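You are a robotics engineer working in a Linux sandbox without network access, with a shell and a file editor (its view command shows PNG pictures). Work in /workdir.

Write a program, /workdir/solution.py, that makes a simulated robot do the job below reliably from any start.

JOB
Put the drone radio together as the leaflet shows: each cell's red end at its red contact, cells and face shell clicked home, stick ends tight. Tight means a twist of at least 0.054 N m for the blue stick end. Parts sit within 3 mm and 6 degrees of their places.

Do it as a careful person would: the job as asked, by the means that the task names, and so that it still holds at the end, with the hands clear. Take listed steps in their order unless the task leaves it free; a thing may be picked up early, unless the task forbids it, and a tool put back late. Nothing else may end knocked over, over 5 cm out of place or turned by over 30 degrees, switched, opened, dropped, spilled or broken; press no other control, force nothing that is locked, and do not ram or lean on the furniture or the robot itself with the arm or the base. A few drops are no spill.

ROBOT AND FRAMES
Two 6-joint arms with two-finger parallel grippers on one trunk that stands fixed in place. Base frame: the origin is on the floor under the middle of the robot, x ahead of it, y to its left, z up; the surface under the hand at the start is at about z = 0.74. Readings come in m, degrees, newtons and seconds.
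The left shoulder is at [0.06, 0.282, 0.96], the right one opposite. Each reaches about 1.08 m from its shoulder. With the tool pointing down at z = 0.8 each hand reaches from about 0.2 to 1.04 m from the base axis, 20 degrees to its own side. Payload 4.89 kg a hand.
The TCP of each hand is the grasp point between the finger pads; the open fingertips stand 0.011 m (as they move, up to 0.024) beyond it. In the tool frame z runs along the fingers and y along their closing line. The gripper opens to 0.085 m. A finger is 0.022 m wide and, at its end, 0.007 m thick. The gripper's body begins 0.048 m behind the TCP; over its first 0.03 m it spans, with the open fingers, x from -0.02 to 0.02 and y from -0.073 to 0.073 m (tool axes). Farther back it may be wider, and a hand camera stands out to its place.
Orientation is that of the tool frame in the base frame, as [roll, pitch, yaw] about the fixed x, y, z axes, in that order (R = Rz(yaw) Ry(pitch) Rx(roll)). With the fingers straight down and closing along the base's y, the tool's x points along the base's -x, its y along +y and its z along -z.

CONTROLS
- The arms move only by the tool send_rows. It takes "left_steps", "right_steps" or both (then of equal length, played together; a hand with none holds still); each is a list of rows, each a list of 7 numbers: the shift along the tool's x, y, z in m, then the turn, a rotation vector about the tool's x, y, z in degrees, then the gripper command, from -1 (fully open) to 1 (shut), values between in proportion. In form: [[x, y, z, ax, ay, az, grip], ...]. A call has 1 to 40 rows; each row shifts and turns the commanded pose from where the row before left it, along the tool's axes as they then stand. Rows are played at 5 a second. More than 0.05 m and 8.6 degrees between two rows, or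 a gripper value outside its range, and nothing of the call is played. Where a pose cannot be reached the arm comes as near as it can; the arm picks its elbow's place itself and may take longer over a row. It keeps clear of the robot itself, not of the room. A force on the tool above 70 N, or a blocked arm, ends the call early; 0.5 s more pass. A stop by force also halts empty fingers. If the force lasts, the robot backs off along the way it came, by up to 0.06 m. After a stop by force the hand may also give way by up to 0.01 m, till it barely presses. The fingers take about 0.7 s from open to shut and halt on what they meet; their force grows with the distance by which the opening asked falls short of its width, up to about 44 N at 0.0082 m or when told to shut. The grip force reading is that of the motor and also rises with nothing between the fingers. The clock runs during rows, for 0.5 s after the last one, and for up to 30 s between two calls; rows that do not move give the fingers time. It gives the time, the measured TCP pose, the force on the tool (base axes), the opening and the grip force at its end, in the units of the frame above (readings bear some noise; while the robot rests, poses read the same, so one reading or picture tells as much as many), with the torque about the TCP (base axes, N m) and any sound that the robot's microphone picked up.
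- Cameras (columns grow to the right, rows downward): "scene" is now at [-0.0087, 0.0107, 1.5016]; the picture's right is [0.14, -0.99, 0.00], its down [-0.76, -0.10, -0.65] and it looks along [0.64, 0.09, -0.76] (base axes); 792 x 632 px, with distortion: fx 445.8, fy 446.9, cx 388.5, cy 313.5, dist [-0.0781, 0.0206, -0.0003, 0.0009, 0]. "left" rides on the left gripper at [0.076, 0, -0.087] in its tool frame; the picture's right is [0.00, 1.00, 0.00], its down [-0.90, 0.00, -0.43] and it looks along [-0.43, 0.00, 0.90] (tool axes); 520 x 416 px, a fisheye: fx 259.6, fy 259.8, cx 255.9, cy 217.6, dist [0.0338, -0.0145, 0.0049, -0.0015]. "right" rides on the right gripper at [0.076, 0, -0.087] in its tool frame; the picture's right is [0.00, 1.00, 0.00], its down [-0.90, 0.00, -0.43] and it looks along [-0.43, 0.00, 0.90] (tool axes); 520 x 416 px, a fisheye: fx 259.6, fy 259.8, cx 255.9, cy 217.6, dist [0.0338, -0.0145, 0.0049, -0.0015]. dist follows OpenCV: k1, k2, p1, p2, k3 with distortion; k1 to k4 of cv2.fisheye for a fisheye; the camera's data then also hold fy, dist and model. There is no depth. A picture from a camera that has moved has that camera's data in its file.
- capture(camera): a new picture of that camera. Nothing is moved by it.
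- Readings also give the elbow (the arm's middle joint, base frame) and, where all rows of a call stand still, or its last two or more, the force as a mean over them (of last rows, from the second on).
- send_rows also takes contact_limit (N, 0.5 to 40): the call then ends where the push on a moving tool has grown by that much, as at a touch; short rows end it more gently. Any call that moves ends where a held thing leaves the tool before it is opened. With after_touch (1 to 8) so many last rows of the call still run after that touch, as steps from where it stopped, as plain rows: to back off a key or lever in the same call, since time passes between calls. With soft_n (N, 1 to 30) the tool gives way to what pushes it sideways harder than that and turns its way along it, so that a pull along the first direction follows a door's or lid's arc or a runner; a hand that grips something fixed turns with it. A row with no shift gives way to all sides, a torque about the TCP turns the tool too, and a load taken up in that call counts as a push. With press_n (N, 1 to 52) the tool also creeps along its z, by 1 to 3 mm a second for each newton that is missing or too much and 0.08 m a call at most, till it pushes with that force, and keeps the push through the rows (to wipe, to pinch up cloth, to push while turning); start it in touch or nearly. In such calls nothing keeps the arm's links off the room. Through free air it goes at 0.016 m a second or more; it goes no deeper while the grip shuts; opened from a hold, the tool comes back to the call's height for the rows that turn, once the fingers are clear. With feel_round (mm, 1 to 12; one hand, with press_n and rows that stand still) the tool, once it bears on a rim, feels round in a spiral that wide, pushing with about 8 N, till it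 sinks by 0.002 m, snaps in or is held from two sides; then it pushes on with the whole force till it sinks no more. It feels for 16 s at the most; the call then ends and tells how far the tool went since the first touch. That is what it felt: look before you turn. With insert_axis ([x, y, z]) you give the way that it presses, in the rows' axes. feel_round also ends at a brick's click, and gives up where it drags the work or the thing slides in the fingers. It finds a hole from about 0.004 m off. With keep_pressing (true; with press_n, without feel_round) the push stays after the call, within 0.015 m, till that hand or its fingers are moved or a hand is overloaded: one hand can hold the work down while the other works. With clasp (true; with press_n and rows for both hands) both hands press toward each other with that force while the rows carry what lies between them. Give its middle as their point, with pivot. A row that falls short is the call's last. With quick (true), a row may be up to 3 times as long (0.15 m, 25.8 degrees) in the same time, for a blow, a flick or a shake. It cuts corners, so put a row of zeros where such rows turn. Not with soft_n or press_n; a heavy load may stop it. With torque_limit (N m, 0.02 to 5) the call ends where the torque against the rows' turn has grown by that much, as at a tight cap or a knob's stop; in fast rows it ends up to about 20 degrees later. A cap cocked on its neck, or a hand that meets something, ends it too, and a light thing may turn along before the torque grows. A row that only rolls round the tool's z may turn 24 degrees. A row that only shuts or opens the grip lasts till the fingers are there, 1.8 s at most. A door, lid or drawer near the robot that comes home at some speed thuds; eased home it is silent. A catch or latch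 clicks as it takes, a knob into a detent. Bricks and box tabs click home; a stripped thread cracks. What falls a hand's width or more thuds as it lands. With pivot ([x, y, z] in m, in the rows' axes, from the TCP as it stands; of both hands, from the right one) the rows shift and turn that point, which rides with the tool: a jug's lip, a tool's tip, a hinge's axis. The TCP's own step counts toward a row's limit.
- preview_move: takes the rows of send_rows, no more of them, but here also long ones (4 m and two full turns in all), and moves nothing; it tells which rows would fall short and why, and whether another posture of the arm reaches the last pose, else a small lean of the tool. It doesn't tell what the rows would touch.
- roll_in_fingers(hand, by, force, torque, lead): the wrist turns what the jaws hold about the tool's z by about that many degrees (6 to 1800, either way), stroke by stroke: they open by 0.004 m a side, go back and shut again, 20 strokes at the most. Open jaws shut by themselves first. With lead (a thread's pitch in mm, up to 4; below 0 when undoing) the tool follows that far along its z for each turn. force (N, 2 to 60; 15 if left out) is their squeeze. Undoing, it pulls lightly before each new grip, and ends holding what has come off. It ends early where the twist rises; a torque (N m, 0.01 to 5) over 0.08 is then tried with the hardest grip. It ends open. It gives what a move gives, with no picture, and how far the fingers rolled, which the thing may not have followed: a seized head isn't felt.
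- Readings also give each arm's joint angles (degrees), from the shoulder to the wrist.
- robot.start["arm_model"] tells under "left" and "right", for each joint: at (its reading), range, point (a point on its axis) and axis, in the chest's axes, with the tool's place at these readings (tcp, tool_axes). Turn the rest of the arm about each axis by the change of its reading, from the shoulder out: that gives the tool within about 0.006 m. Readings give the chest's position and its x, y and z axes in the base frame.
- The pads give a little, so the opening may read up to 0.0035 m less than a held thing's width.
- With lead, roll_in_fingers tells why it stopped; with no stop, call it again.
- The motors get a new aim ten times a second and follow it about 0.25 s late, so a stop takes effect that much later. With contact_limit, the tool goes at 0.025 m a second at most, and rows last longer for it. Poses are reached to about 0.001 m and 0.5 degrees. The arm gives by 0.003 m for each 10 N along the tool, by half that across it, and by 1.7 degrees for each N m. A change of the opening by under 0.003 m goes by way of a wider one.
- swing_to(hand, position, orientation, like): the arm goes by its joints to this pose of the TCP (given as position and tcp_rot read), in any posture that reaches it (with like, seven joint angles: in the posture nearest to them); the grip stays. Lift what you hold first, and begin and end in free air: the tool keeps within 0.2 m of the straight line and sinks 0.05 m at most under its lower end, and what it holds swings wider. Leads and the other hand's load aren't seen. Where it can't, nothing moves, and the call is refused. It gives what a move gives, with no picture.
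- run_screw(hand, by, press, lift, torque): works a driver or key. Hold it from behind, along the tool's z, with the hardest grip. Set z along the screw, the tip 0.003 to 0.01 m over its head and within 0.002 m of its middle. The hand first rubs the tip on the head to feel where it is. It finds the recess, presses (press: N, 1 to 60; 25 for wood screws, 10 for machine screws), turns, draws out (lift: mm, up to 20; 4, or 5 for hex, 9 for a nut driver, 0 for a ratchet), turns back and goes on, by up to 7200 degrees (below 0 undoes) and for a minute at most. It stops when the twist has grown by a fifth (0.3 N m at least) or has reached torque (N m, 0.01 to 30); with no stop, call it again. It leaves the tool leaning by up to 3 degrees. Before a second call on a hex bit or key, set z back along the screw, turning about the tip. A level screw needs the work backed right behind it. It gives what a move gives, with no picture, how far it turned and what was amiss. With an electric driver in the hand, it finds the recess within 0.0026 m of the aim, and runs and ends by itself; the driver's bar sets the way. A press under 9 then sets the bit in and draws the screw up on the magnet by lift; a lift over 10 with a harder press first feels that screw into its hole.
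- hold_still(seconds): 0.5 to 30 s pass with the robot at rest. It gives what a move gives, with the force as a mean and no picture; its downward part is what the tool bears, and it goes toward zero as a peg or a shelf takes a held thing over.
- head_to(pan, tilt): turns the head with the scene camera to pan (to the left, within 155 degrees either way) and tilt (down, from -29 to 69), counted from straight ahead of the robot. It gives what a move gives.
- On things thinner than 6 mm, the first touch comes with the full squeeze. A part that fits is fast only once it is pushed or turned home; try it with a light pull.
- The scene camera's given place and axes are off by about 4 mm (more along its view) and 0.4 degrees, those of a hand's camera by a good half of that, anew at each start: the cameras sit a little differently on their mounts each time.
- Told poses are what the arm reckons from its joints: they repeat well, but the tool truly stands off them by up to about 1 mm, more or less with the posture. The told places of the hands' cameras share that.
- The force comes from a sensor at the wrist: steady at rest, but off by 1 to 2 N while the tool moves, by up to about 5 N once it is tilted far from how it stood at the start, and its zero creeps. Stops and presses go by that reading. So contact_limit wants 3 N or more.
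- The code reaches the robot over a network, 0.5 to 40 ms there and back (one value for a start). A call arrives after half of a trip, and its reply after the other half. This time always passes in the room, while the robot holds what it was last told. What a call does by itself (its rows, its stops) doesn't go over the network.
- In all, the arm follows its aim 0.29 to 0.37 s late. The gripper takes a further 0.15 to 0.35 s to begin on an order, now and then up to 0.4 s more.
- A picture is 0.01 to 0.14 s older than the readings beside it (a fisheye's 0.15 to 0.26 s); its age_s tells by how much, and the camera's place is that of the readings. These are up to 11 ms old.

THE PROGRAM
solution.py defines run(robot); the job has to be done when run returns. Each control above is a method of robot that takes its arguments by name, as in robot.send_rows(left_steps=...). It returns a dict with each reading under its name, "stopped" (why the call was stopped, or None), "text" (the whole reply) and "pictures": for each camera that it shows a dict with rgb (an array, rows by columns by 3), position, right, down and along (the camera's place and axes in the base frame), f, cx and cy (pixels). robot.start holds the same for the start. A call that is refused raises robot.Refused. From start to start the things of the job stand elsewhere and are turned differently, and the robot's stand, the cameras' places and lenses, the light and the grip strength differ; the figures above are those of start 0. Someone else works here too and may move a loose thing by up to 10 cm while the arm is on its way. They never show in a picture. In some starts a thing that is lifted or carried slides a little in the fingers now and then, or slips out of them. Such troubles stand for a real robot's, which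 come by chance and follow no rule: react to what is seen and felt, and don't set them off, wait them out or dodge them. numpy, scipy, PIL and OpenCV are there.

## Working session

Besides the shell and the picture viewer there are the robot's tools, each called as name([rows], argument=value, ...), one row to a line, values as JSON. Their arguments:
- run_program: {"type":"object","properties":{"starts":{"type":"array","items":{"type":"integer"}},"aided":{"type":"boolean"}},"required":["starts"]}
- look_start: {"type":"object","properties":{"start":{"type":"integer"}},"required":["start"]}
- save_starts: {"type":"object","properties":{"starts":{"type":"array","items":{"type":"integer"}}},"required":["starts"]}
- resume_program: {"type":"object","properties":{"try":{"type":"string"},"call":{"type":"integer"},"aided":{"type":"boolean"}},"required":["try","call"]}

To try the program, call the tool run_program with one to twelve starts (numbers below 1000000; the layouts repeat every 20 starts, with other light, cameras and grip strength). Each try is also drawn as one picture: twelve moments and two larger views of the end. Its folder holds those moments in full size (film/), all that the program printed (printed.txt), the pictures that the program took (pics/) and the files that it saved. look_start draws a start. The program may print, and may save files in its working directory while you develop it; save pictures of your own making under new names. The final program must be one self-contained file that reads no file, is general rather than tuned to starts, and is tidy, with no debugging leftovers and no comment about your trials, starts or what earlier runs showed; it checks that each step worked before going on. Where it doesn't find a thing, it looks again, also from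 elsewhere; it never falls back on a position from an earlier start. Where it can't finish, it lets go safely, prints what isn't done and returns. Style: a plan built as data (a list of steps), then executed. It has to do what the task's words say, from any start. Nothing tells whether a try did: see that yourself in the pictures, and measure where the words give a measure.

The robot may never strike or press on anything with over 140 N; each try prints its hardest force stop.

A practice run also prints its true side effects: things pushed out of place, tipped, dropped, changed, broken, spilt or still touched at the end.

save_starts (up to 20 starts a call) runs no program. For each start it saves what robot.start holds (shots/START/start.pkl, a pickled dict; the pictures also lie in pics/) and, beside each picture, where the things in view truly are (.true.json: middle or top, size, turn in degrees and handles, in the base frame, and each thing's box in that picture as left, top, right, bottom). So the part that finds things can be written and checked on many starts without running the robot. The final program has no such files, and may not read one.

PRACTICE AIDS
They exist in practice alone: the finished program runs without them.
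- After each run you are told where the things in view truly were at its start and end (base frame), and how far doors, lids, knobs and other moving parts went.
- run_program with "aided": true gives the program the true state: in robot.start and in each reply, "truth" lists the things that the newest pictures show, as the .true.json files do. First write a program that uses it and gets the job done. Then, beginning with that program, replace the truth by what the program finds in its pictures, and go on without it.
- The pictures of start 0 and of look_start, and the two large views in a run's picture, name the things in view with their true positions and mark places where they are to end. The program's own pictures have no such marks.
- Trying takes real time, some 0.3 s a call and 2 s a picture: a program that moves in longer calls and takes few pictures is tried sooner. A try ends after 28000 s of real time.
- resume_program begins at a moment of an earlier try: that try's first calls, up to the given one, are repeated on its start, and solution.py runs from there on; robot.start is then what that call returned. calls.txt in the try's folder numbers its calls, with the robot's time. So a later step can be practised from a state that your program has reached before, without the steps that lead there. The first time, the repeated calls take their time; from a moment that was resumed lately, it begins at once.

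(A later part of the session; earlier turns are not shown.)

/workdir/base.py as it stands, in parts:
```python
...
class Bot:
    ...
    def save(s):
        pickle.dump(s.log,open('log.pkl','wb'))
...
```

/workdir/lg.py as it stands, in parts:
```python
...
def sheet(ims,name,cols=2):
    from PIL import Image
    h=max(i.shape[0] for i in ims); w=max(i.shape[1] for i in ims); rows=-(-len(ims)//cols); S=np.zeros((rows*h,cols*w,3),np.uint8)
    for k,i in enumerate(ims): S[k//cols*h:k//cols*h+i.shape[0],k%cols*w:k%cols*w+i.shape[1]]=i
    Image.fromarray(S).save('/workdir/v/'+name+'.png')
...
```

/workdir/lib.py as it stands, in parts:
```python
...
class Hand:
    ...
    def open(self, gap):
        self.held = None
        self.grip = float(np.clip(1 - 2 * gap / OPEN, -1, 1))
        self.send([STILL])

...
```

```bash
cd /workdir && cat > /tmp/pol.py <<'E'
import sys,glob,json,numpy as np,cv2
from PIL import Image
ims=[]
for d in sorted(sum([glob.glob(f'/workdir/runs/{r}_*') for r in sys.argv[2:]],[])):
    fs=sorted(glob.glob(d+'/pics/*.png'))[3:]
    G=[]
    for f in fs:
        im=np.array(Image.open(f).convert('RGB')).astype(float)+5
        r,g,b=np.moveaxis(im,-1,0)
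        green=((g-np.maximum(r,b))/g>0.2)&(g>50)
        G.append((green.sum(),f,green))
    mx=max(g[0] for g in G)
    c=[g for g in G if g[0]>0.5*mx][-1]
    im=np.array(Image.open(c[1]).convert('RGB'))
    ys,xs=np.nonzero(c[2]); cx,cy=int(np.median(xs)),int(np.median(ys))
    pad=np.pad(im,((170,170),(170,170),(0,0)))
    crop=pad[cy:cy+340,cx:cx+340].copy()
    cv2.putText(crop,d[-3:]+' '+c[1].split('/')[-1][:3],(5,18),0,0.6,(255,255,0),2)
    ims.append(crop)
cols=5;rows=-(-len(ims)//cols)
S=np.zeros((rows*340,cols*340,3),np.uint8)
for k,i in enumerate(ims): S[k//cols*340:k//cols*340+340,k%cols*340:k%cols*340+340]=i
Image.fromarray(S).save('/workdir/v/'+sys.argv[1]+'.png')
E
python /tmp/pol.py a 036
```

```text
(no output)
```

View /workdir/v/a.png

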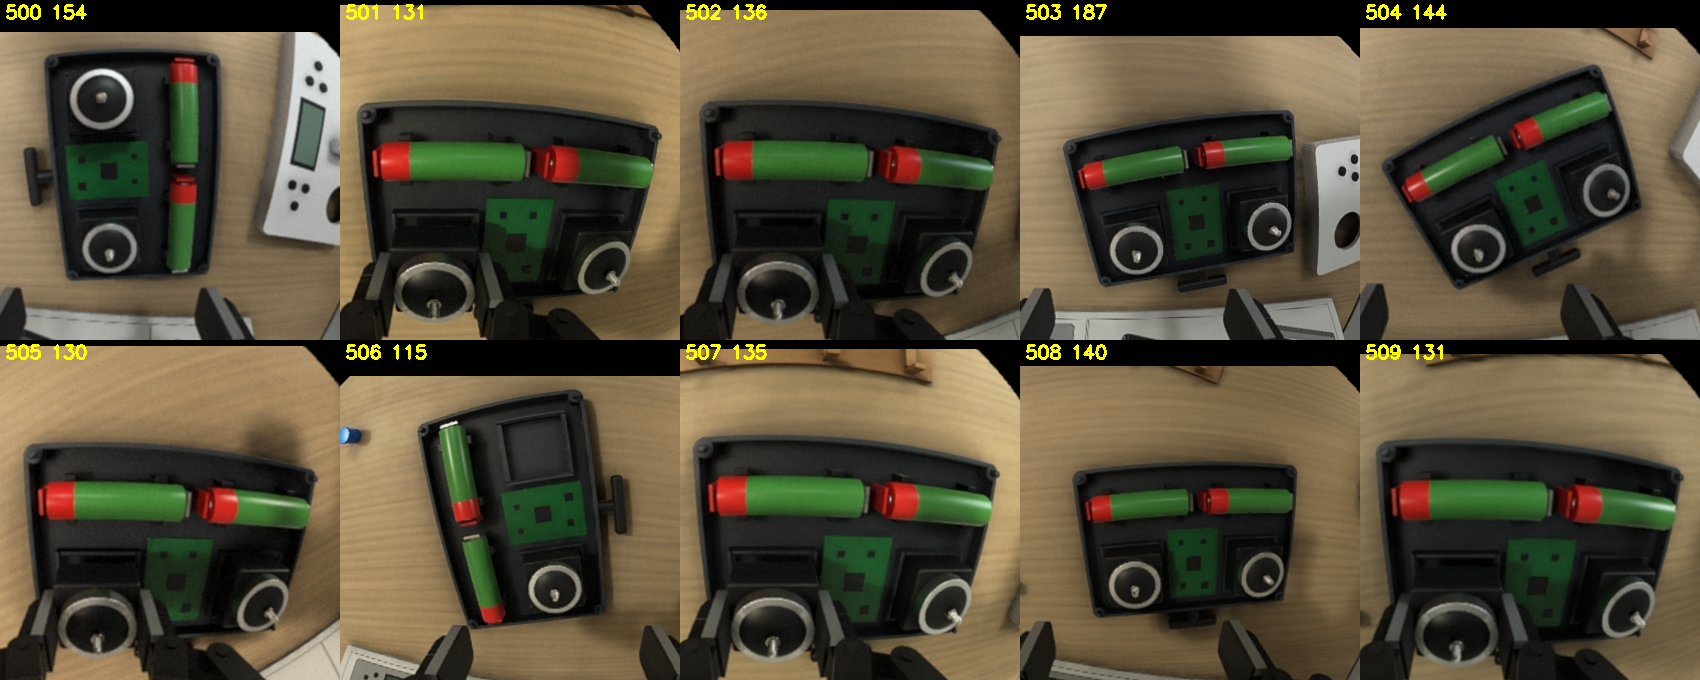

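run_program(starts=[510,511,512,513,514,515,516,517,518,519])

```text
start 510: the program ran to its end; ended at 753 s after 300 calls; force stops 0; side effects: none; picture: runs/037_start510/film.png
truly, at the start (base frame, m): radio back shell middle [0.667, 0.069, 0.751], turned -90.0 degrees; stick gimbal middle [0.676, -0.079, 0.762], turned -18.0 degrees; stick gimbal middle [0.429, 0.095, 0.762], turned -23.0 degrees; lithium cell middle [0.543, 0.073, 0.752], turned 18.0 degrees; lithium cell middle [0.441, -0.007, 0.749], turned -75.0 degrees; radio face shell middle [0.532, 0.278, 0.757], turned -151.0 degrees; blue stick end middle [0.51, -0.124, 0.749], turned 41.0 degrees; blue stick end middle [0.664, -0.239, 0.749], turned 149.0 degrees; purple spacer middle [0.588, 0.511, 0.763], turned -90.0 degrees; purple spacer middle [0.638, 0.511, 0.763], turned -90.0 degrees; purple spacer middle [0.538, 0.511, 0.763], turned -90.0 degrees; purple spacer middle [0.688, 0.511, 0.763], turned -90.0 degrees; peg block middle [0.62, -0.135, 0.747], turned -90.0 degrees; red plug middle [0.57, -0.272, 0.746], turned 180.0 degrees; peg board middle [0.638, 0.535, 0.747], turned -90.0 degrees; brass thumb nut middle [0.588, 0.559, 0.753], turned -90.0 degrees
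truly, at the end (base frame, m): radio back shell middle [0.666, 0.068, 0.751], turned -91.0 degrees; stick gimbal middle [0.679, 0.116, 0.766], turned -2.0 degrees; stick gimbal middle [0.677, 0.02, 0.766], turned -2.0 degrees; radio face shell middle [0.656, 0.068, 0.771], turned -91.0 degrees; blue stick end middle [0.677, 0.02, 0.79], turned 48.0 degrees; blue stick end middle [0.679, 0.116, 0.79], turned 154.0 degrees; purple spacer middle [0.538, 0.511, 0.763], turned -90.0 degrees; brass thumb nut middle [0.538, 0.559, 0.753], turned -90.0 degrees; purple spacer middle [0.588, 0.511, 0.763], turned -90.0 degrees; orange motor arm middle [0.533, 0.674, 0.757], turned -90.0 degrees; brass thumb nut middle [0.588, 0.559, 0.753], turned -90.0 degrees; blue plug middle [0.515, -0.317, 0.746], turned 180.0 degrees; green plug middle [0.46, -0.28, 0.746], turned 180.0 degrees; purple spacer middle [0.638, 0.511, 0.763], turned -90.0 degrees; silver motor arm middle [0.598, 0.674, 0.757], turned -90.0 degrees; brass thumb nut middle [0.638, 0.559, 0.753], turned -90.0 degrees
mount the right cell: the fingers met something
mount the right cell: the cell has to be taken afresh
The radio is together.

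start 511: the program ran to its end; ended at 664 s after 249 calls; force stops 0; side effects: none; picture: runs/037_start511/film.png
truly, at the start (base frame, m): radio back shell middle [0.722, 0.121, 0.751], turned 8.0 degrees; stick gimbal middle [0.57, -0.138, 0.762], turned -85.0 degrees; stick gimbal middle [0.694, -0.16, 0.762], turned -153.0 degrees; lithium cell middle [0.536, 0.292, 0.749], turned -71.0 degrees; lithium cell middle [0.583, 0.181, 0.749], turned 86.0 degrees; radio face shell middle [0.71, 0.364, 0.757], turned 115.0 degrees; blue stick end middle [0.723, -0.007, 0.749], turned -154.0 degrees; blue stick end middle [0.792, -0.027, 0.749], turned -88.0 degrees; purple spacer middle [0.688, 0.561, 0.763], turned -90.0 degrees; purple spacer middle [0.738, 0.561, 0.763], turned -90.0 degrees; purple spacer middle [0.638, 0.561, 0.763], turned -90.0 degrees; purple spacer middle [0.588, 0.561, 0.763], turned -90.0 degrees; red antenna middle [0.788, 0.609, 0.777], turned -90.0 degrees; red plug middle [0.62, -0.222, 0.746], turned 180.0 degrees; peg board middle [0.688, 0.585, 0.747], turned -90.0 degrees; blue plug middle [0.565, -0.267, 0.746], turned 180.0 degrees
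truly, at the end (base frame, m): radio back shell middle [0.721, 0.12, 0.751], turned 8.0 degrees; stick gimbal middle [0.672, 0.124, 0.766], turned -83.0 degrees; stick gimbal middle [0.767, 0.138, 0.766], turned -173.0 degrees; radio face shell middle [0.722, 0.11, 0.771], turned 8.0 degrees; blue stick end middle [0.767, 0.138, 0.79], turned -160.0 degrees; blue stick end middle [0.672, 0.124, 0.79], turned -92.0 degrees; purple spacer middle [0.588, 0.561, 0.763], turned -90.0 degrees; brass thumb nut middle [0.588, 0.609, 0.753], turned -90.0 degrees; purple spacer middle [0.638, 0.561, 0.763], turned -90.0 degrees; orange motor arm middle [0.583, 0.724, 0.757], turned -90.0 degrees; brass thumb nut middle [0.638, 0.609, 0.753], turned -90.0 degrees
The radio is together.

start 512: the program ran to its end; ended at 674 s after 249 calls; force stops 0; side effects: none; picture: runs/037_start512/film.png
truly, at the start (base frame, m): radio back shell middle [0.688, 0.125, 0.751], turned 72.0 degrees; stick gimbal middle [0.519, -0.011, 0.762], turned 122.0 degrees; stick gimbal middle [0.771, -0.072, 0.762], turned -138.0 degrees; lithium cell middle [0.553, 0.364, 0.749], turned -139.0 degrees; lithium cell middle [0.541, 0.115, 0.757], turned -89.0 degrees; radio face shell middle [0.707, 0.434, 0.757], turned 42.0 degrees; blue stick end middle [0.587, -0.046, 0.749], turned 122.0 degrees; blue stick end middle [0.729, -0.011, 0.749], turned -78.0 degrees; green plug middle [0.51, -0.18, 0.746], turned 180.0 degrees; blue plug middle [0.565, -0.217, 0.746], turned 180.0 degrees; red plug middle [0.62, -0.172, 0.746], turned 180.0 degrees; yellow plug middle [0.675, -0.23, 0.746], turned 180.0 degrees; peg block middle [0.67, -0.035, 0.747], turned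 -90.0 degrees; radio leaflet middle [0.955, 0.207, 0.873], turned -83.0 degrees; purple spacer middle [0.688, 0.611, 0.763], turned -90.0 degrees; purple spacer middle [0.738, 0.611, 0.763], turned -90.0 degrees
truly, at the end (base frame, m): radio back shell middle [0.688, 0.125, 0.751], turned 71.0 degrees; stick gimbal middle [0.693, 0.174, 0.766], turned 70.0 degrees; stick gimbal middle [0.662, 0.083, 0.766], turned 160.0 degrees; radio face shell middle [0.698, 0.122, 0.771], turned 71.0 degrees; blue stick end middle [0.662, 0.083, 0.79], turned 122.0 degrees; blue stick end middle [0.693, 0.174, 0.79], turned -77.0 degrees; purple spacer middle [0.588, 0.611, 0.763], turned -90.0 degrees; brass thumb nut middle [0.588, 0.659, 0.753], turned -90.0 degrees; purple spacer middle [0.638, 0.611, 0.763], turned -90.0 degrees
The radio is together.

start 513: the program ran to its end; ended at 685 s after 267 calls; force stops 0; side effects: none; picture: runs/037_start513/film.png
truly, at the start (base frame, m): radio back shell middle [0.67, 0.183, 0.751], turned -80.0 degrees; stick gimbal middle [0.51, -0.017, 0.762], turned 2.0 degrees; stick gimbal middle [0.667, 0.025, 0.762], turned 47.0 degrees; lithium cell middle [0.502, 0.202, 0.751], turned -14.0 degrees; lithium cell middle [0.519, 0.063, 0.749], turned 178.0 degrees; radio face shell middle [0.652, 0.36, 0.757], turned -3.0 degrees; blue stick end middle [0.623, -0.122, 0.749], turned -74.0 degrees; blue stick end middle [0.779, 0.029, 0.749], turned -69.0 degrees; red plug middle [0.62, -0.172, 0.746], turned 180.0 degrees; blue plug middle [0.565, -0.217, 0.746], turned 180.0 degrees; green plug middle [0.51, -0.18, 0.746], turned 180.0 degrees; yellow plug middle [0.675, -0.23, 0.746],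 turned 180.0 degrees; peg block middle [0.67, -0.035, 0.747], turned -90.0 degrees; radio leaflet middle [0.946, 0.217, 0.873], turned -101.0 degrees; cell rest middle [0.533, 0.182, 0.749], turned -86.0 degrees; purple spacer middle [0.688, 0.611, 0.763], turned -90.0 degrees
truly, at the end (base frame, m): radio back shell middle [0.67, 0.183, 0.751], turned -80.0 degrees; stick gimbal middle [0.689, 0.137, 0.766], turned 9.0 degrees; stick gimbal middle [0.673, 0.232, 0.766], turned 99.0 degrees; radio face shell middle [0.659, 0.181, 0.771], turned -80.0 degrees; blue stick end middle [0.673, 0.232, 0.79], turned -78.0 degrees; blue stick end middle [0.689, 0.137, 0.79], turned -74.0 degrees; purple spacer middle [0.588, 0.611, 0.763], turned -90.0 degrees; brass thumb nut middle [0.588, 0.659, 0.753], turned -90.0 degrees; purple spacer middle [0.638, 0.611, 0.763], turned -90.0 degrees
mount the left cell: the cell slipped out of the fingers
The radio is together.

start 514: the program ran to its end; ended at 646 s after 248 calls; force stops 0; side effects: none; picture: runs/037_start514/film.png
truly, at the start (base frame, m): radio back shell middle [0.589, 0.148, 0.751], turned -90.0 degrees; stick gimbal middle [0.433, 0.018, 0.762], turned -57.0 degrees; stick gimbal middle [0.474, 0.359, 0.762], turned -109.0 degrees; lithium cell middle [0.468, 0.242, 0.752], turned 161.0 degrees; lithium cell middle [0.367, 0.102, 0.749], turned 77.0 degrees; radio face shell middle [0.597, 0.356, 0.757], turned -96.0 degrees; blue stick end middle [0.462, -0.054, 0.749], turned -144.0 degrees; blue stick end middle [0.658, -0.014, 0.749], turned 164.0 degrees; peg block middle [0.57, -0.035, 0.747], turned -90.0 degrees; red plug middle [0.52, -0.172, 0.746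], turned 180.0 degrees; yellow plug middle [0.575, -0.23, 0.746], turned 180.0 degrees; blue plug middle [0.465, -0.217, 0.746], turned 180.0 degrees; green plug middle [0.41, -0.18, 0.746], turned 180.0 degrees; cell rest middle [0.44, 0.188, 0.749], turned -92.0 degrees; radio leaflet middle [0.784, 0.164, 0.873], turned -89.0 degrees; purple spacer middle [0.488, 0.611, 0.763], turned -90.0 degrees
truly, at the end (base frame, m): radio back shell middle [0.589, 0.147, 0.751], turned -91.0 degrees; stick gimbal middle [0.6, 0.099, 0.766], turned -92.0 degrees; stick gimbal middle [0.601, 0.195, 0.766], turned -92.0 degrees; radio face shell middle [0.578, 0.147, 0.771], turned -91.0 degrees; blue stick end middle [0.601, 0.195, 0.79], turned -143.0 degrees; blue stick end middle [0.6, 0.099, 0.79], turned 168.0 degrees; purple spacer middle [0.488, 0.611, 0.763], turned -90.0 degrees; purple spacer middle [0.538, 0.611, 0.763], turned -90.0 degrees; brass thumb nut middle [0.488, 0.659, 0.753], turned -90.0 degrees; brass thumb nut middle [0.538, 0.659, 0.753], turned -90.0 degrees; purple spacer middle [0.588, 0.611, 0.763], turned -90.0 degrees; orange motor arm middle [0.483, 0.774, 0.757], turned -90.0 degrees; brass thumb nut middle [0.588, 0.659, 0.753], turned -90.0 degrees; peg board middle [0.588, 0.635, 0.747], turned -90.0 degrees; purple spacer middle [0.638, 0.611, 0.763], turned -90.0 degrees; silver motor arm middle [0.548, 0.774, 0.757], turned -90.0 degrees
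The radio is together.

start 515: the program ran to its end; ended at 1102 s after 494 calls; force stops 0; side effects: none; picture: runs/037_start515/film.png
truly, at the start (base frame, m): radio back shell middle [0.578, 0.048, 0.751], turned -96.0 degrees; stick gimbal middle [0.451, -0.117, 0.762], turned -179.0 degrees; stick gimbal middle [0.472, -0.193, 0.762], turned -151.0 degrees; lithium cell middle [0.417, 0.111, 0.751], turned -137.0 degrees; lithium cell middle [0.385, -0.011, 0.749], turned -132.0 degrees; radio face shell middle [0.547, 0.318, 0.757], turned -59.0 degrees; blue stick end middle [0.537, -0.125, 0.749], turned -45.0 degrees; blue stick end middle [0.642, -0.081, 0.759], turned -37.0 degrees; radio leaflet middle [0.828, 0.138, 0.873], turned -93.0 degrees; wiring chart middle [0.89, -0.5, 0.923], turned -90.0 degrees; yellow plug middle [0.575, -0.33, 0.746], turned 180.0 degrees; purple spacer middle [0.638, 0.511, 0.763], turned -90.0 degrees; purple spacer middle [0.588, 0.511, 0.763], turned -90.0 degrees; purple spacer middle [0.538, 0.511, 0.763], turned -90.0 degrees; cell rest middle [0.45, 0.079, 0.749], turned -88.0 degrees; red antenna middle [0.688, 0.559, 0.777], turned -90.0 degrees
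truly, at the end (base frame, m): radio back shell middle [0.581, 0.044, 0.751], turned -98.0 degrees; stick gimbal middle [0.599, 0.09, 0.766], turned 171.0 degrees; stick gimbal middle [0.586, -0.005, 0.766], turned 171.0 degrees; radio face shell middle [0.571, 0.046, 0.771], turned -98.0 degrees; blue stick end middle [0.586, -0.005, 0.79], turned -53.0 degrees; blue stick end middle [0.599, 0.09, 0.79], turned -37.0 degrees; purple spacer middle [0.488, 0.511, 0.763], turned -90.0 degrees; brass thumb nut middle [0.488, 0.559, 0.753], turned -90.0 degrees; purple spacer middle [0.538, 0.511, 0.763], turned -90.0 degrees; brass thumb nut middle [0.538, 0.559, 0.753], turned -90.0 degrees; orange motor arm middle [0.483, 0.674, 0.757], turned -90.0 degrees; purple spacer middle [0.588, 0.511, 0.763], turned -90.0 degrees; brass thumb nut middle [0.588, 0.559, 0.753], turned -90.0 degrees; silver motor arm middle [0.548, 0.674, 0.757], turned -90.0 degrees; blue plug middle [0.465, -0.317, 0.746], turned 180.0 degrees; peg board middle [0.588, 0.535, 0.747], turned -90.0 degrees
mount the left cell: the cell slipped out of the fingers
mount the left cell: the fingers met something
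mount the left cell: the cell has to be taken afresh
mount the left cell: the cell slipped out of the fingers
mount the left cell: the fingers met something
mount the left cell: the cell has to be taken afresh
mount the left cell: the cell slipped out of the fingers
mount the left cell: the cell has to be taken afresh
mount the face shell: the face shell slipped out of the fingers
mount the right stick end: it is not home
mount the right stick end: the fingers met something
mount the left stick end: the fingers met something
mount the left stick end: the stick end has to be taken afresh
The radio is together.

start 516: the program ran to its end; ended at 755 s after 305 calls; force stops 0; side effects: none; picture: runs/037_start516/film.png
truly, at the start (base frame, m): radio back shell middle [0.674, 0.152, 0.751], turned 104.0 degrees; stick gimbal middle [0.464, -0.047, 0.762], turned -87.0 degrees; stick gimbal middle [0.65, -0.004, 0.762], turned -152.0 degrees; lithium cell middle [0.464, 0.16, 0.752], turned -180.0 degrees; lithium cell middle [0.55, -0.003, 0.749], turned -73.0 degrees; radio face shell middle [0.642, 0.399, 0.757], turned -65.0 degrees; blue stick end middle [0.689, -0.181, 0.749], turned 162.0 degrees; blue stick end middle [0.727, -0.048, 0.749], turned -63.0 degrees; red plug middle [0.57, -0.222, 0.746], turned 180.0 degrees; blue plug middle [0.515, -0.267, 0.746], turned 180.0 degrees; green plug middle [0.46, -0.23, 0.746], turned 180.0 degrees; yellow plug middle [0.625, -0.28, 0.746], turned 180.0 degrees; peg block middle [0.62, -0.085, 0.747], turned -90.0 degrees; radio leaflet middle [0.894, 0.182, 0.873], turned -89.0 degrees; purple spacer middle [0.638, 0.561, 0.763], turned -90.0 degrees; purple spacer middle [0.588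, 0.561, 0.763], turned -90.0 degrees
truly, at the end (base frame, m): radio back shell middle [0.674, 0.153, 0.751], turned 104.0 degrees; stick gimbal middle [0.674, 0.103, 0.766], turned -77.0 degrees; stick gimbal middle [0.651, 0.196, 0.766], turned -167.0 degrees; radio face shell middle [0.684, 0.155, 0.771], turned 104.0 degrees; blue stick end middle [0.674, 0.103, 0.79], turned 165.0 degrees; blue stick end middle [0.651, 0.196, 0.79], turned -120.0 degrees; purple spacer middle [0.538, 0.561, 0.763], turned -90.0 degrees; brass thumb nut middle [0.538, 0.609, 0.753], turned -90.0 degrees; purple spacer middle [0.588, 0.561, 0.763], turned -90.0 degrees; brass thumb nut middle [0.588, 0.609, 0.753], turned -90.0 degrees; orange motor arm middle [0.533, 0.724, 0.757], turned -90.0 degrees; purple spacer middle [0.638, 0.561, 0.763], turned -90.0 degrees; brass thumb nut middle [0.638, 0.609, 0.753], turned -90.0 degrees; peg board middle [0.638, 0.585, 0.747], turned -90.0 degrees; silver motor arm middle [0.598, 0.724, 0.757], turned -90.0 degrees
mount the right cell: the fingers met something
mount the right cell: the cell has to be taken afresh
mount the right stick end: the fingers missed the stick end
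The radio is together.

start 517: the program ran to its end; ended at 1165 s after 398 calls; force stops 0; side effects: none; picture: runs/037_start517/film.png
truly, at the start (base frame, m): radio back shell middle [0.63, 0.142, 0.751], turned -135.0 degrees; stick gimbal middle [0.746, -0.109, 0.762], turned 50.0 degrees; stick gimbal middle [0.526, -0.14, 0.762], turned 113.0 degrees; lithium cell middle [0.46, 0.281, 0.749], turned -129.0 degrees; lithium cell middle [0.472, 0.059, 0.757], turned -85.0 degrees; radio face shell middle [0.615, 0.34, 0.757], turned 4.0 degrees; blue stick end middle [0.607, -0.006, 0.749], turned 125.0 degrees; blue stick end middle [0.703, -0.018, 0.749], turned 143.0 degrees; red plug middle [0.57, -0.222, 0.746], turned 180.0 degrees; yellow plug middle [0.625, -0.28, 0.746], turned 180.0 degrees; blue plug middle [0.515, -0.267, 0.746], turned 180.0 degrees; peg block middle [0.62, -0.085, 0.747], turned -90.0 degrees; green plug middle [0.46, -0.23, 0.746], turned 180.0 degrees; cell rest middle [0.467, 0.111, 0.749], turned -85.0 degrees
truly, at the end (base frame, m): radio back shell middle [0.63, 0.141, 0.751], turned -135.0 degrees; stick gimbal middle [0.672, 0.167, 0.766], turned 45.0 degrees; stick gimbal middle [0.603, 0.096, 0.77], turned 45.0 degrees; lithium cell middle [0.629, 0.198, 0.757], turned -135.0 degrees; lithium cell middle [0.573, 0.141, 0.757], turned -135.0 degrees; radio face shell middle [0.615, 0.34, 0.757], turned 4.0 degrees; blue stick end middle [0.607, -0.006, 0.749], turned 125.0 degrees; blue stick end middle [0.703, -0.018, 0.749], turned 143.0 degrees; purple spacer middle [0.538, 0.561, 0.763], turned -90.0 degrees; brass thumb nut middle [0.538, 0.609, 0.753], turned -90.0 degrees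; purple spacer middle [0.588, 0.561, 0.763], turned -90.0 degrees; brass thumb nut middle [0.588, 0.609, 0.753], turned -90.0 degrees; orange motor arm middle [0.533, 0.724, 0.757], turned -90.0 degrees; purple spacer middle [0.638, 0.561, 0.763], turned -90.0 degrees; brass thumb nut middle [0.638, 0.609, 0.753], turned -90.0 degrees; peg board middle [0.638, 0.585, 0.747], turned -90.0 degrees
mount the right gimbal: the gimbal slipped out of the fingers
mount the right gimbal: the fingers met something
mount the right gimbal: the fingers met something
mount the right gimbal: the fingers met something
mount the right gimbal: the fingers met something
mount the right gimbal: the fingers met something
mount the right gimbal: the fingers met something
mount the right gimbal: the fingers met something
mount the right gimbal: the fingers met something
mount the right gimbal: the fingers met something
mount the right gimbal: the fingers met something
mount the right gimbal: the fingers met something
mount the right gimbal: the fingers met something
mount the right gimbal: the fingers met something
mount the right gimbal: the fingers met something
mount the right gimbal: the fingers met something
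mount the right gimbal: the fingers met something
mount the right gimbal: the fingers met something
mount the right gimbal: the fingers met something
mount the right gimbal: the fingers met something
Not done: mount the right gimbal, mount the face shell, mount the right stick end, tighten the right stick end, mount the left stick end, tighten the left stick end

start 518: the program ran to its end; ended at 786 s after 313 calls; force stops 0; side effects: none; picture: runs/037_start518/film.png
truly, at the start (base frame, m): radio back shell middle [0.751, 0.069, 0.751], turned -91.0 degrees; stick gimbal middle [0.597, -0.121, 0.762], turned -118.0 degrees; stick gimbal middle [0.828, -0.1, 0.762], turned 6.0 degrees; lithium cell middle [0.578, 0.207, 0.749], turned 163.0 degrees; lithium cell middle [0.616, -0.016, 0.749], turned 109.0 degrees; radio face shell middle [0.684, 0.281, 0.757], turned -8.0 degrees; blue stick end middle [0.665, -0.089, 0.749], turned -134.0 degrees; blue stick end middle [0.728, -0.184, 0.749], turned 19.0 degrees; green plug middle [0.56, -0.28, 0.746], turned 180.0 degrees; blue plug middle [0.615, -0.317, 0.746], turned 180.0 degrees; red plug middle [0.67, -0.272, 0.746], turned 180.0 degrees; cell rest middle [0.552, 0.051, 0.749], turned -82.0 degrees; yellow plug middle [0.725, -0.33, 0.746], turned 180.0 degrees; peg block middle [0.72, -0.135, 0.747], turned -90.0 degrees
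truly, at the end (base frame, m): radio back shell middle [0.753, 0.068, 0.751], turned -92.0 degrees; stick gimbal middle [0.763, 0.019, 0.766], turned -93.0 degrees; stick gimbal middle [0.766, 0.115, 0.766], turned -3.0 degrees; radio face shell middle [0.743, 0.068, 0.771], turned -92.0 degrees; blue stick end middle [0.763, 0.019, 0.79], turned -133.0 degrees; blue stick end middle [0.766, 0.115, 0.79], turned 16.0 degrees; purple spacer middle [0.638, 0.511, 0.763], turned -90.0 degrees; brass thumb nut middle [0.638, 0.559, 0.753], turned -90.0 degrees
mount the right cell: the fingers missed the cell
mount the right gimbal: the right arm was stopped: out of reach
mount the right gimbal: the right arm was stopped: out of reach
tighten the left stick end: the right arm was stopped: out of reach
tighten the left stick end: the right arm was stopped: out of reach
The radio is together.

start 519: the program ran to its end; ended at 683 s after 253 calls; force stops 0; side effects: none; picture: runs/037_start519/film.png
truly, at the start (base frame, m): radio back shell middle [0.622, 0.12, 0.751], turned -83.0 degrees; stick gimbal middle [0.426, 0.009, 0.762], turned -49.0 degrees; stick gimbal middle [0.54, -0.149, 0.762], turned 156.0 degrees; lithium cell middle [0.449, 0.301, 0.751], turned 30.0 degrees; lithium cell middle [0.467, 0.189, 0.757], turned -64.0 degrees; radio face shell middle [0.599, 0.334, 0.757], turned -90.0 degrees; blue stick end middle [0.406, -0.097, 0.749], turned -109.0 degrees; blue stick end middle [0.709, -0.145, 0.749], turned -5.0 degrees; peg block middle [0.57, -0.085, 0.747], turned -90.0 degrees; red plug middle [0.52, -0.222, 0.746], turned 180.0 degrees; yellow plug middle [0.575, -0.28, 0.746], turned 180.0 degrees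; blue plug middle [0.465, -0.267, 0.746], turned 180.0 degrees; green plug middle [0.41, -0.23, 0.746], turned 180.0 degrees; cell rest middle [0.444, 0.235, 0.749], turned -64.0 degrees; purple spacer middle [0.488, 0.561, 0.763], turned -90.0 degrees; purple spacer middle [0.538, 0.561, 0.763], turned -90.0 degrees
truly, at the end (base frame, m): radio back shell middle [0.622, 0.12, 0.751], turned -83.0 degrees; stick gimbal middle [0.627, 0.169, 0.766], turned -84.0 degrees; stick gimbal middle [0.639, 0.073, 0.766], turned -174.0 degrees; radio face shell middle [0.611, 0.118, 0.771], turned -83.0 degrees; blue stick end middle [0.627, 0.169, 0.79], turned -103.0 degrees; blue stick end middle [0.639, 0.073, 0.79], turned 2.0 degrees; purple spacer middle [0.488, 0.561, 0.763], turned -90.0 degrees; brass thumb nut middle [0.488, 0.609, 0.753], turned -90.0 degrees; purple spacer middle [0.538, 0.561, 0.763], turned -90.0 degrees; brass thumb nut middle [0.538, 0.609, 0.753], turned -90.0 degrees; orange motor arm middle [0.483, 0.724, 0.757], turned -90.0 degrees; purple spacer middle [0.588, 0.561, 0.763], turned -90.0 degrees; brass thumb nut middle [0.588, 0.609, 0.753], turned -90.0 degrees; peg board middle [0.588, 0.585, 0.747], turned -90.0 degrees; silver motor arm middle [0.548, 0.724, 0.757], turned -90.0 degrees; purple spacer middle [0.638, 0.561, 0.763], turned -90.0 degrees
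The radio is together.
```

View /workdir/runs/036_start503/film.png

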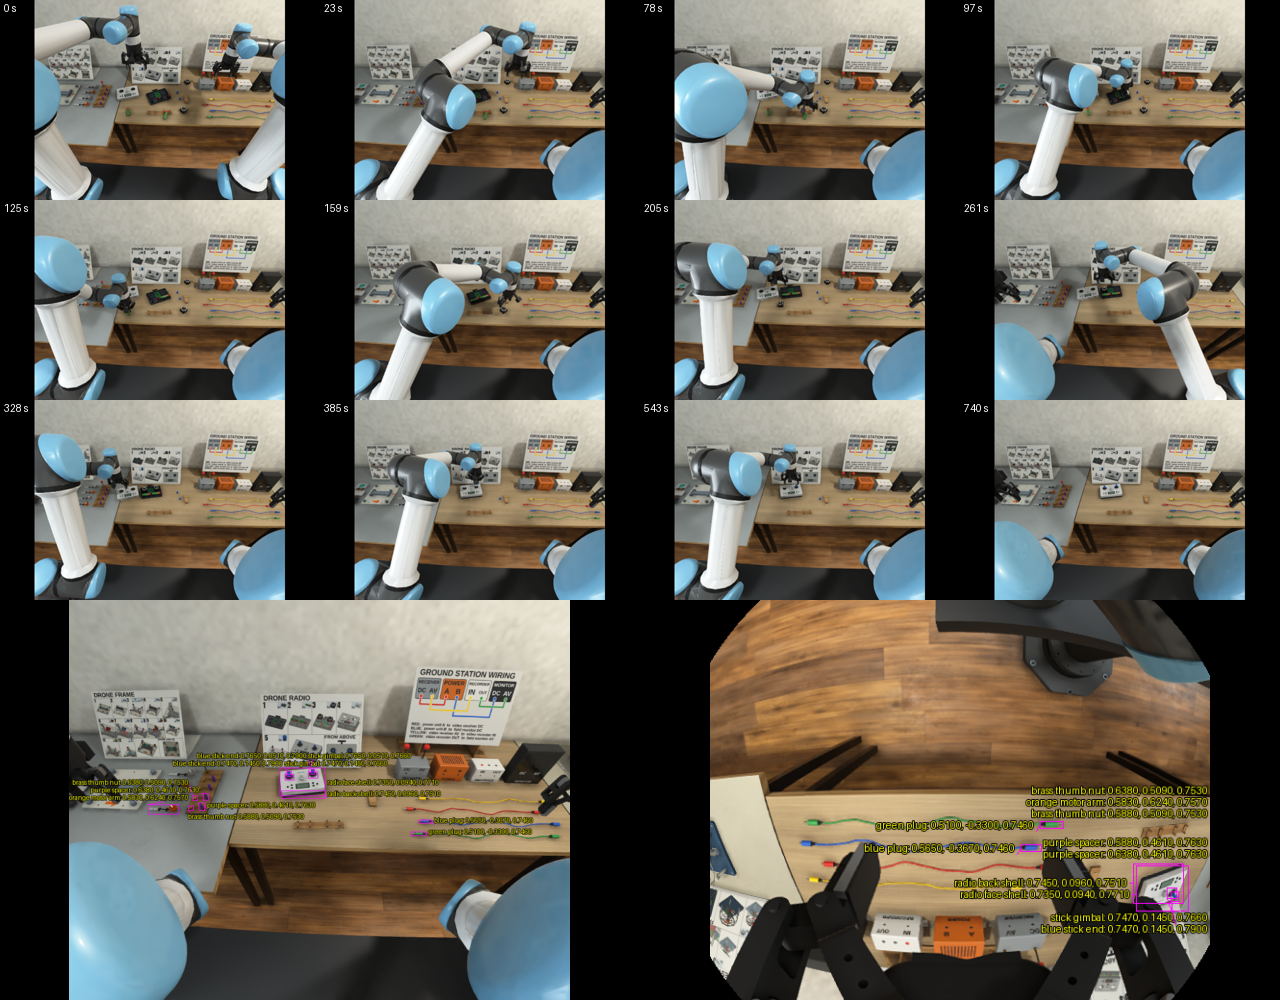

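```bash
cd /workdir && head -30 runs/036_start500/calls.txt | cut -c1-200; grep -n roll runs/036_start500/calls.txt | cut -c1-300
```

```text
1 3.8 s send_rows
2 6.5 s send_rows
3 6.5 s capture
4 9.2 s send_rows
5 9.2 s capture
6 12.2 s send_rows
7 12.2 s capture
8 14.9 s send_rows
9 15.0 s capture
10 17.9 s send_rows
11 17.9 s capture
12 20.6 s send_rows
13 20.7 s capture
14 23.6 s send_rows
15 23.6 s capture
16 26.4 s send_rows
17 26.4 s capture
18 33.2 s send_rows
19 33.2 s capture
20 37.4 s send_rows
21 37.4 s capture
22 43.5 s send_rows
23 43.6 s capture
24 47.5 s send_rows
25 47.5 s capture
26 74.6 s send_rows
27 74.6 s capture
28 76.9 s send_rows
29 76.9 s capture
30 82.2 s send_rows
182:182 419.8 s roll_in_fingers
186:186 474.7 s roll_in_fingers
236:236 601.0 s roll_in_fingers
240:240 655.6 s roll_in_fingers
```

```bash
cd /workdir; cat runs/037_start517/calls.txt | awk '{printf "%s:%s:%s ", $1,$2,substr($4,1,3)}' | fold -w 200 | sed -n 5,14p; ls runs/037_start517/pics | grep png | tr '\n' ' '
```

```text
.2:sen 67:149.9:sen 68:152.9:sen 69:153.0:cap 70:155.1:sen 71:155.1:cap 72:159.2:sen 73:159.2:cap 74:161.3:sen 75:161.4:cap 76:167.2:sen 77:167.2:cap 78:168.8:sen 79:170.5:sen 80:173.5:sen 81:175.7:se
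n 82:180.9:sen 83:181.0:cap 84:183.1:sen 85:183.1:cap 86:185.2:sen 87:187.7:sen 88:189.0:sen 89:191.1:sen 90:192.5:sen 91:195.6:sen 92:195.6:cap 93:197.5:sen 94:197.6:cap 95:202.2:sen 96:202.2:cap 97:
204.5:sen 98:204.6:cap 99:208.9:sen 100:209.0:cap 101:211.1:sen 102:211.1:cap 103:214.2:sen 104:214.2:cap 105:215.6:sen 106:217.3:sen 107:220.6:sen 108:221.8:sen 109:226.5:sen 110:228.6:sen 111:230.7:
sen 112:232.6:sen 113:235.6:sen 114:235.7:cap 115:237.6:sen 116:237.6:cap 117:240.9:sen 118:240.9:cap 119:243.0:sen 120:243.0:cap 121:271.3:sen 122:271.3:cap 123:273.0:sen 124:274.7:sen 125:277.3:sen 
126:279.4:sen 127:280.6:sen 128:282.7:sen 129:282.7:cap 130:284.8:sen 131:284.9:cap 132:288.0:sen 133:288.1:cap 134:290.0:sen 135:290.0:cap 136:320.8:sen 137:320.9:cap 138:322.3:sen 139:324.0:sen 140:
326.7:sen 141:328.7:sen 142:330.2:sen 143:334.7:sen 144:334.7:cap 145:336.6:sen 146:336.6:cap 147:339.8:sen 148:339.8:cap 149:341.9:sen 150:341.9:cap 151:372.3:sen 152:372.3:cap 153:373.7:sen 154:375.
4:sen 155:377.8:sen 156:379.7:sen 157:381.1:sen 158:383.2:sen 159:383.2:cap 160:385.1:sen 161:385.2:cap 162:388.1:sen 163:388.2:cap 164:390.1:sen 165:390.1:cap 166:420.3:sen 167:420.3:cap 168:421.9:se
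n 169:423.6:sen 170:426.3:sen 171:428.1:sen 172:429.6:sen 173:431.9:sen 174:431.9:cap 175:433.8:sen 176:433.8:cap 177:437.1:sen 178:437.1:cap 179:439.0:sen 180:439.0:cap 181:473.5:sen 182:473.5:cap 18
3:475.2:sen 184:476.8:sen 185:479.3:sen 186:481.2:sen 187:482.7:sen 188:487.1:sen 189:487.2:cap 190:489.5:sen 191:489.5:cap 192:492.6:sen 193:492.7:cap 194:494.6:sen 195:494.6:cap 196:522.5:sen 197:52
2.5:cap 198:524.2:sen 199:525.9:sen 200:528.5:sen 201:530.5:sen 202:532.0:sen 203:536.5:sen 204:536.5:cap 205:538.4:sen 206:538.4:cap 207:541.6:sen 208:541.6:cap 209:543.5:sen 210:543.6:cap 211:568.0:
000_left.png 000_right.png 000_scene.png 004_left.png 006_left.png 009_left.png 011_left.png 014_left.png 016_left.png 019_left.png 021_left.png 024_left.png 026_left.png 029_left.png 031_left.png 034_left.png 036_left.png 039_left.png 046_left.png 049_left.png 058_left.png 060_left.png 062_left.png 065_left.png 067_left.png 075_left.png 077_left.png 085_left.png 088_left.png 090_left.png 092_left.png 095_left.png 102_left.png 104_left.png 112_left.png 114_left.png 117_left.png 119_left.png 121_left.png 123_left.png 126_left.png 137_left.png 139_left.png 142_left.png 144_left.png 147_left.png 154_left.png 156_left.png 159_left.png 161_left.png 164_left.png 171_left.png 173_left.png 176_left.png 178_left.png 181_left.png 188_left.png 190_left.png 192_left.png 194_left.png 197_left.png 204_left.png 206_left.png 208_left.png 210_left.png 213_left.png 220_left.png 222_left.png 224_left.png 226_left.png 229_left.png 236_left.png 238_left.png 240_left.png 242_left.png 245_left.png 252_left.png 254_left.png 256_left.png 258_left.png 261_left.png 268_left.png 270_left.png 272_left.png 274_left.png 277_left.png 284_left.png 286_left.png 288_left.png 290_left.png 293_left.png 300_left.png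 302_left.png 304_left.png 306_left.png 309_left.png 316_left.png 318_left.png 320_left.png 322_left.png 325_left.png 332_left.png 334_left.png 336_left.png 338_left.png 341_left.png 348_left.png 350_left.png 352_left.png 354_left.png 357_left.png 364_left.png 366_left.png 368_left.png 370_left.png 373_left.png 380_left.png 382_left.png 384_left.png 386_left.png 388_left.png 396_left.png 398_left.png 400_left.png 402_left.png 404_left.png 411_left.png 414_left.png 416_left.png 418_left.png 420_left.png 427_left.png 429_left.png 431_left.png 433_left.png 436_left.png 
```

```bash
cd /workdir && python - <<'E'
from lg import *
from PIL import Image
d='runs/037_start517/pics/'
ims=[np.array(Image.open(d+f'{n:03d}_left.png').convert('RGB')) for n in (126,137,139,142,144,147)]
sheet(ims,'a',3)
E
```

```text
(no output)
```

View /workdir/v/a.png

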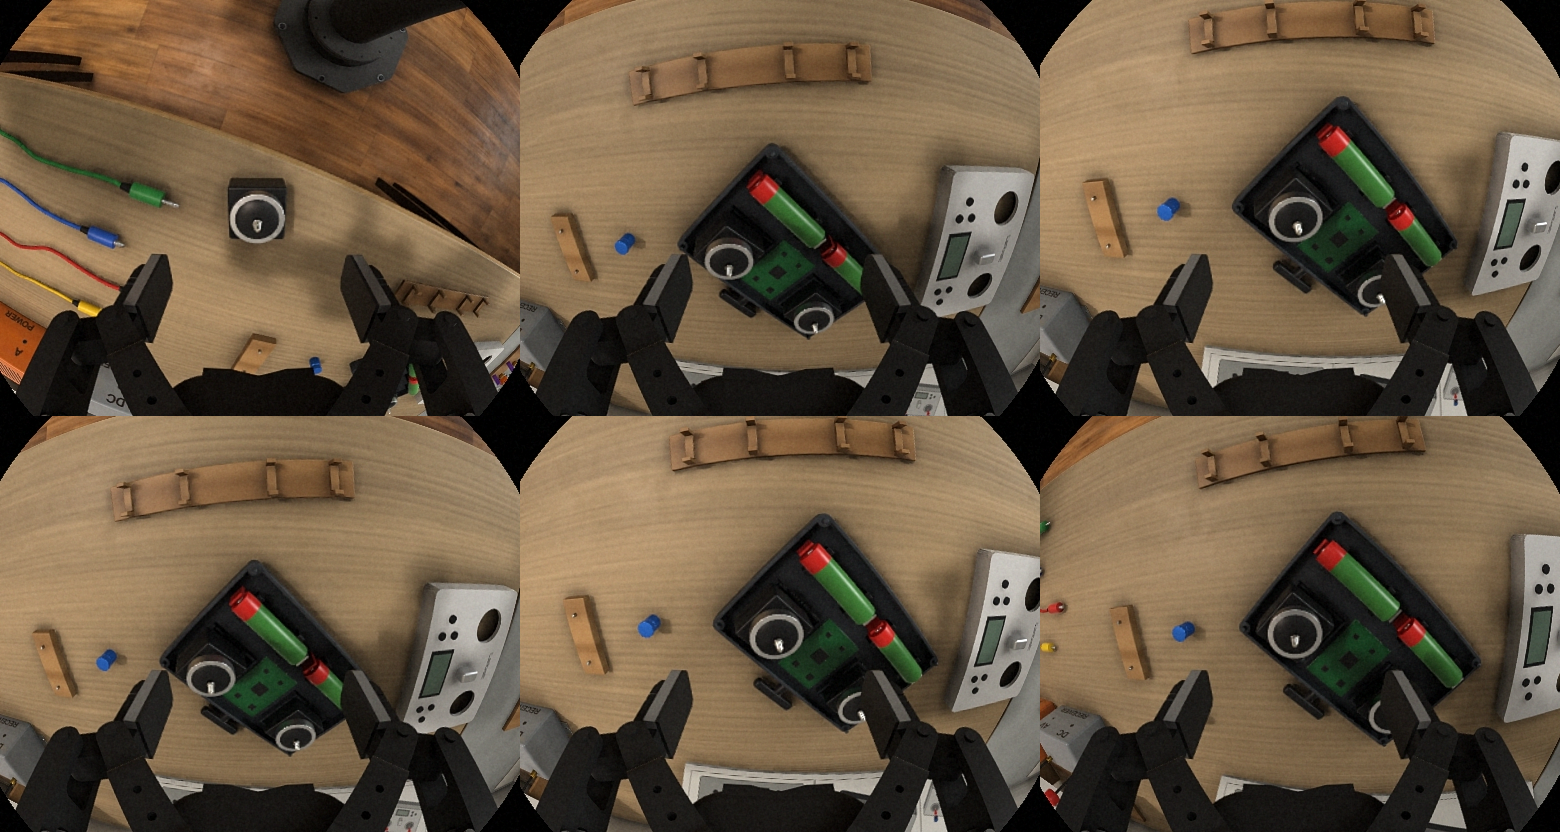

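```bash
cd /workdir && cat src/z_dev.py; cat dv.py | head -60; python - <<'E'
from lg import *
from PIL import Image
d='runs/037_start517/pics/'
ims=[]
for n,(x,y) in ((142,(210,255)),(144,(255,215)),(147,(255,215)),(164,(255,215)),(181,(255,215)),(436,(255,215))):
    im=Image.open(d+f'{n:03d}_left.png').convert('RGB').crop((x-70,y-70,x+70,y+70)).resize((520,520),Image.LANCZOS)
    ims.append((255*(np.array(im)/255)**0.55).astype(np.uint8))
sheet(ims,'a',3)
E
```

```text
# ---- development wrapper (not part of the final program) ----
import pickle as _pk, time as _tm, traceback as _tb, sys as _sys, builtins as _bi
def _ps(T):
    return f"{np.round(T[:3,3]*1000,1).tolist()} {np.round(Rotation.from_matrix(T[:3,:3]).as_euler('zyx',degrees=True),1).tolist() if abs(T[2,2])>0.9 else np.round(T[:3,2],3).tolist()}"
class _Rec:
    def __init__(s,robot,out):
        s.r=robot; s.start=robot.start; s.Refused=robot.Refused; s.log=[]; s.out=out
    def __getattr__(s,name):
        def f(**k):
            if _tm.time()-_T0>3300: raise RuntimeError('dev time limit')
            r=getattr(s.r,name)(**k)
            q={a:b for a,b in r.items()}
            if 'pictures' in q: q['pictures']={c:{**p,'rgb':cv2.imencode('.png',p['rgb'])[1].tobytes()} for c,p in q['pictures'].items()}
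            s.log.append((name,k,q)); n=len(s.log)
            fr=_sys._getframe(1); st=[]
            while fr is not None and len(st)<4:
                if fr.f_code.co_name not in('call','send','wrapped','<listcomp>'): st.append(fr.f_code.co_name)
                fr=fr.f_back
            who='<'.join(st[:3])
            if name=='capture':
                tr=[f"{t['name'][-6:]}{np.round(np.array(t['centre'])*1000).astype(int).tolist()}y{t['yaw']:.0f}t{t['tilt']}" for t in r.get('truth') or [] if any(w in t['name'] for w in('shell','lithium','gimbal','stick end'))]
                _bi.print(f"#{n} capture {k['camera']} {who}",file=s.out,flush=True)
                if tr: _bi.print('   T',' '.join(tr).replace(', ',','),file=s.out,flush=True)
            else:
                h=k.get('hand') or ('left' if 'left_steps' in k else 'right' if 'right_steps' in k else getattr(_sys._getframe(1).f_locals.get('self'),'side','left'))
                known=('time','left_','right_','chest','head pan','left joints allow','right joints allow')
                ex=' | '.join(l for l in r['text'].split('\n') if not l.startswith(known)).replace("the force on the tool changed by as much as was asked; the commanded pose now lies on the row's line, as far along as the tool got",'TOUCH')
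                op={a:(len(b) if a.endswith('steps') else b) for a,b in k.items()}
                if h+'_position' in r:
                    _bi.print(f"#{n} t{r['time']:.0f} {who} {name if name!='send_rows' else ''}{list(op.values())} {h[0]} p{np.round(np.array(r[h+'_position'])*1000,1).tolist()} r{r[h+'_tcp_rot']} F{r.get(h+'_mean force') or r[h+'_contact_force']} Tz{r[h+'_ft_torque'][2]} g{r[h+'_finger_gap']*1000:.1f}/{r[h+'_grasp_force']:.0f} {ex}".replace(', ',','),file=s.out,flush=True)
                else: _bi.print(f"#{n} {name} {ex}",file=s.out,flush=True)
            return r
        return f
_run=run
_T0=_tm.time()
_out=None
def dbg(*a): _bi.print('  ',*a,file=_out,flush=True)
def print(*a,**k):
    dbg('!!!',*a)
_fit=fit
def fit(parts,pose,views,*a,**k):
    f=_fit(parts,pose,views,*a,**k); fr=_sys._getframe(1)
    names=[]
    while fr is not None: names.append(fr.f_code.co_name); fr=fr.f_back
    if 'sightings' not in names and 'spot_radio' not in names and 'weigh_up' not in names:
        nm={id(BACK_SHELL):'back',id(FACE_SHELL):'face',id(CELL):'cell',id(GIMBAL):'gimbal',id(STICK_END):'end'}.get(id(list(parts)[0][0]),'?')
        dbg('fit',names[0],nm,len(views),_ps(f.pose),'d',np.round((f.pose[:3,3]-pose[:3,3])*1000,1).tolist(),'%.1fdeg'%np.degrees(Rotation.from_matrix(pose[:3,:3].T@f.pose[:3,:3]).magnitude()),'q%.2f'%f[1])
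    return f
_sightings=sightings
def sightings(kind,views,area,known,fallen=False,most=4):
    r=_sightings(kind,views,area,known,fallen,most)
    dbg('sight',kind.name,len(views),'fallen' if fallen else '',' ; '.join(f"{a:.2f} {np.round(middle_of(kind,p)*1000).astype(int).tolist()} {np.round(p[:3,2],2).tolist() if p[2,2]<0.995 else ''}" for a,p in r[:3]))
    return r
def run(robot):
    global _out
    _out=open('out.txt','w'); rec=_Rec(robot,_out); t=_tm.time()
    try: (globals().get('experiment') or _run)(rec)
    except Exception:
        _tb.print_exc(file=_out); _bi.print('CRASH',_tb.format_exc()[-300:])
    finally:
        dbg('real time',round(_tm.time()-t),'cpu',round(_tm.process_time()))
        st=dict(robot.start); st.pop('pictures',None)
        _pk.dump((st,rec.log),open('log.pkl','wb'))
_rate=rate
def rate(kind,pose,views,*a,**k):
    r,p=_rate(kind,pose,views,*a,**k); fr=_sys._getframe(1); L=fr.f_locals; who=fr.f_code.co_name
    if who=='is_seated': dbg('>>>',L['step'].name,round(r,2),np.round(L['self'].radio[:3,:3].T@(p-pose)[:3,3]/MM,1),round(angle_between(p[:3,2],pose[:3,2]),1))
    if who=='weigh_up' and (r>1.2*kind.rating or L['down']==L['across']==L['tilt']==0): dbg('held',round(r,2),_ps(inverse(L['hand'].pose)@p@inverse(L['in_tool'])))
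    return r,p
_cg=Job.choose_grasp
def wrapped(self,*a):
    b=_cg(self,*a); dbg('grasp',_ps(b.tool),'h%.0f'%heading_of(b.tool),np.round(np.array(b[1:])/MM,1)); return b
Job.choose_grasp=wrapped
_op=Hand.open
def wrapped(self,gap):
    fr=_sys._getframe(1)
    if fr.f_code.co_name=='bears_twist': dbg('twists',round(fr.f_locals['zero'],3),np.round(fr.f_locals['twists'][2:],3))
    _op(self,gap)
Hand.open=wrapped
from lib import *
import pickle
from vz import show,gam
np.set_printoptions(precision=2,suppress=True,linewidth=200)
NOM=frame((0.0756,0,-0.0872),Rotation.from_matrix(np.column_stack([[0,1,0],[-0.9028,0,-0.430],[-0.430,0,0.9028]])).as_matrix())
def mkview(l,cam):
    p=l['pic']; bl=[]
    if l['cam']!='scene':
        bl=[Body(gripper_model(l['state'][l['cam']+'_finger_gap']),camera_pose(p)@inverse(NOM))]
    return View(p,cam,bl)
def draw(view,bodies,others=(),k=4,half=None,reach=2,g=0.7):
    e=trace(view,bodies,others,reach); uv=view.project(e.points)
    c=np.round(view.project(apply(bodies[0].pose,bodies[0].model.middle))).astype(int)
    h=half or int(np.abs(uv-c).max()+6)
    im=np.clip(view.image,0,255).astype(np.uint8); im=cv2.copyMakeBorder(im,h,h,h,h,0)[c[1]:c[1]+2*h,c[0]:c[0]+2*h]
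    im=gam(cv2.resize(im,None,fx=k,fy=k,interpolation=cv2.INTER_CUBIC),g)
    m=misses(view,e)
    for p,w,d in zip(uv,e.weights,m):
        q=np.round((p-c+h+0.5)*k-0.5).astype(int); cv2.circle(im,tuple(map(int,q)),1,(255,255,0) if w>0.5 and abs(d)<0.5 else (255,0,255) if w>0.5 else (0,255,255),-1)
    return im
def ps(T):
    return f"{np.round(T[:3,3]*1000,2)} {np.round(Rotation.from_matrix(T[:3,:3]).as_euler('xyz',degrees=True),2)}"
```

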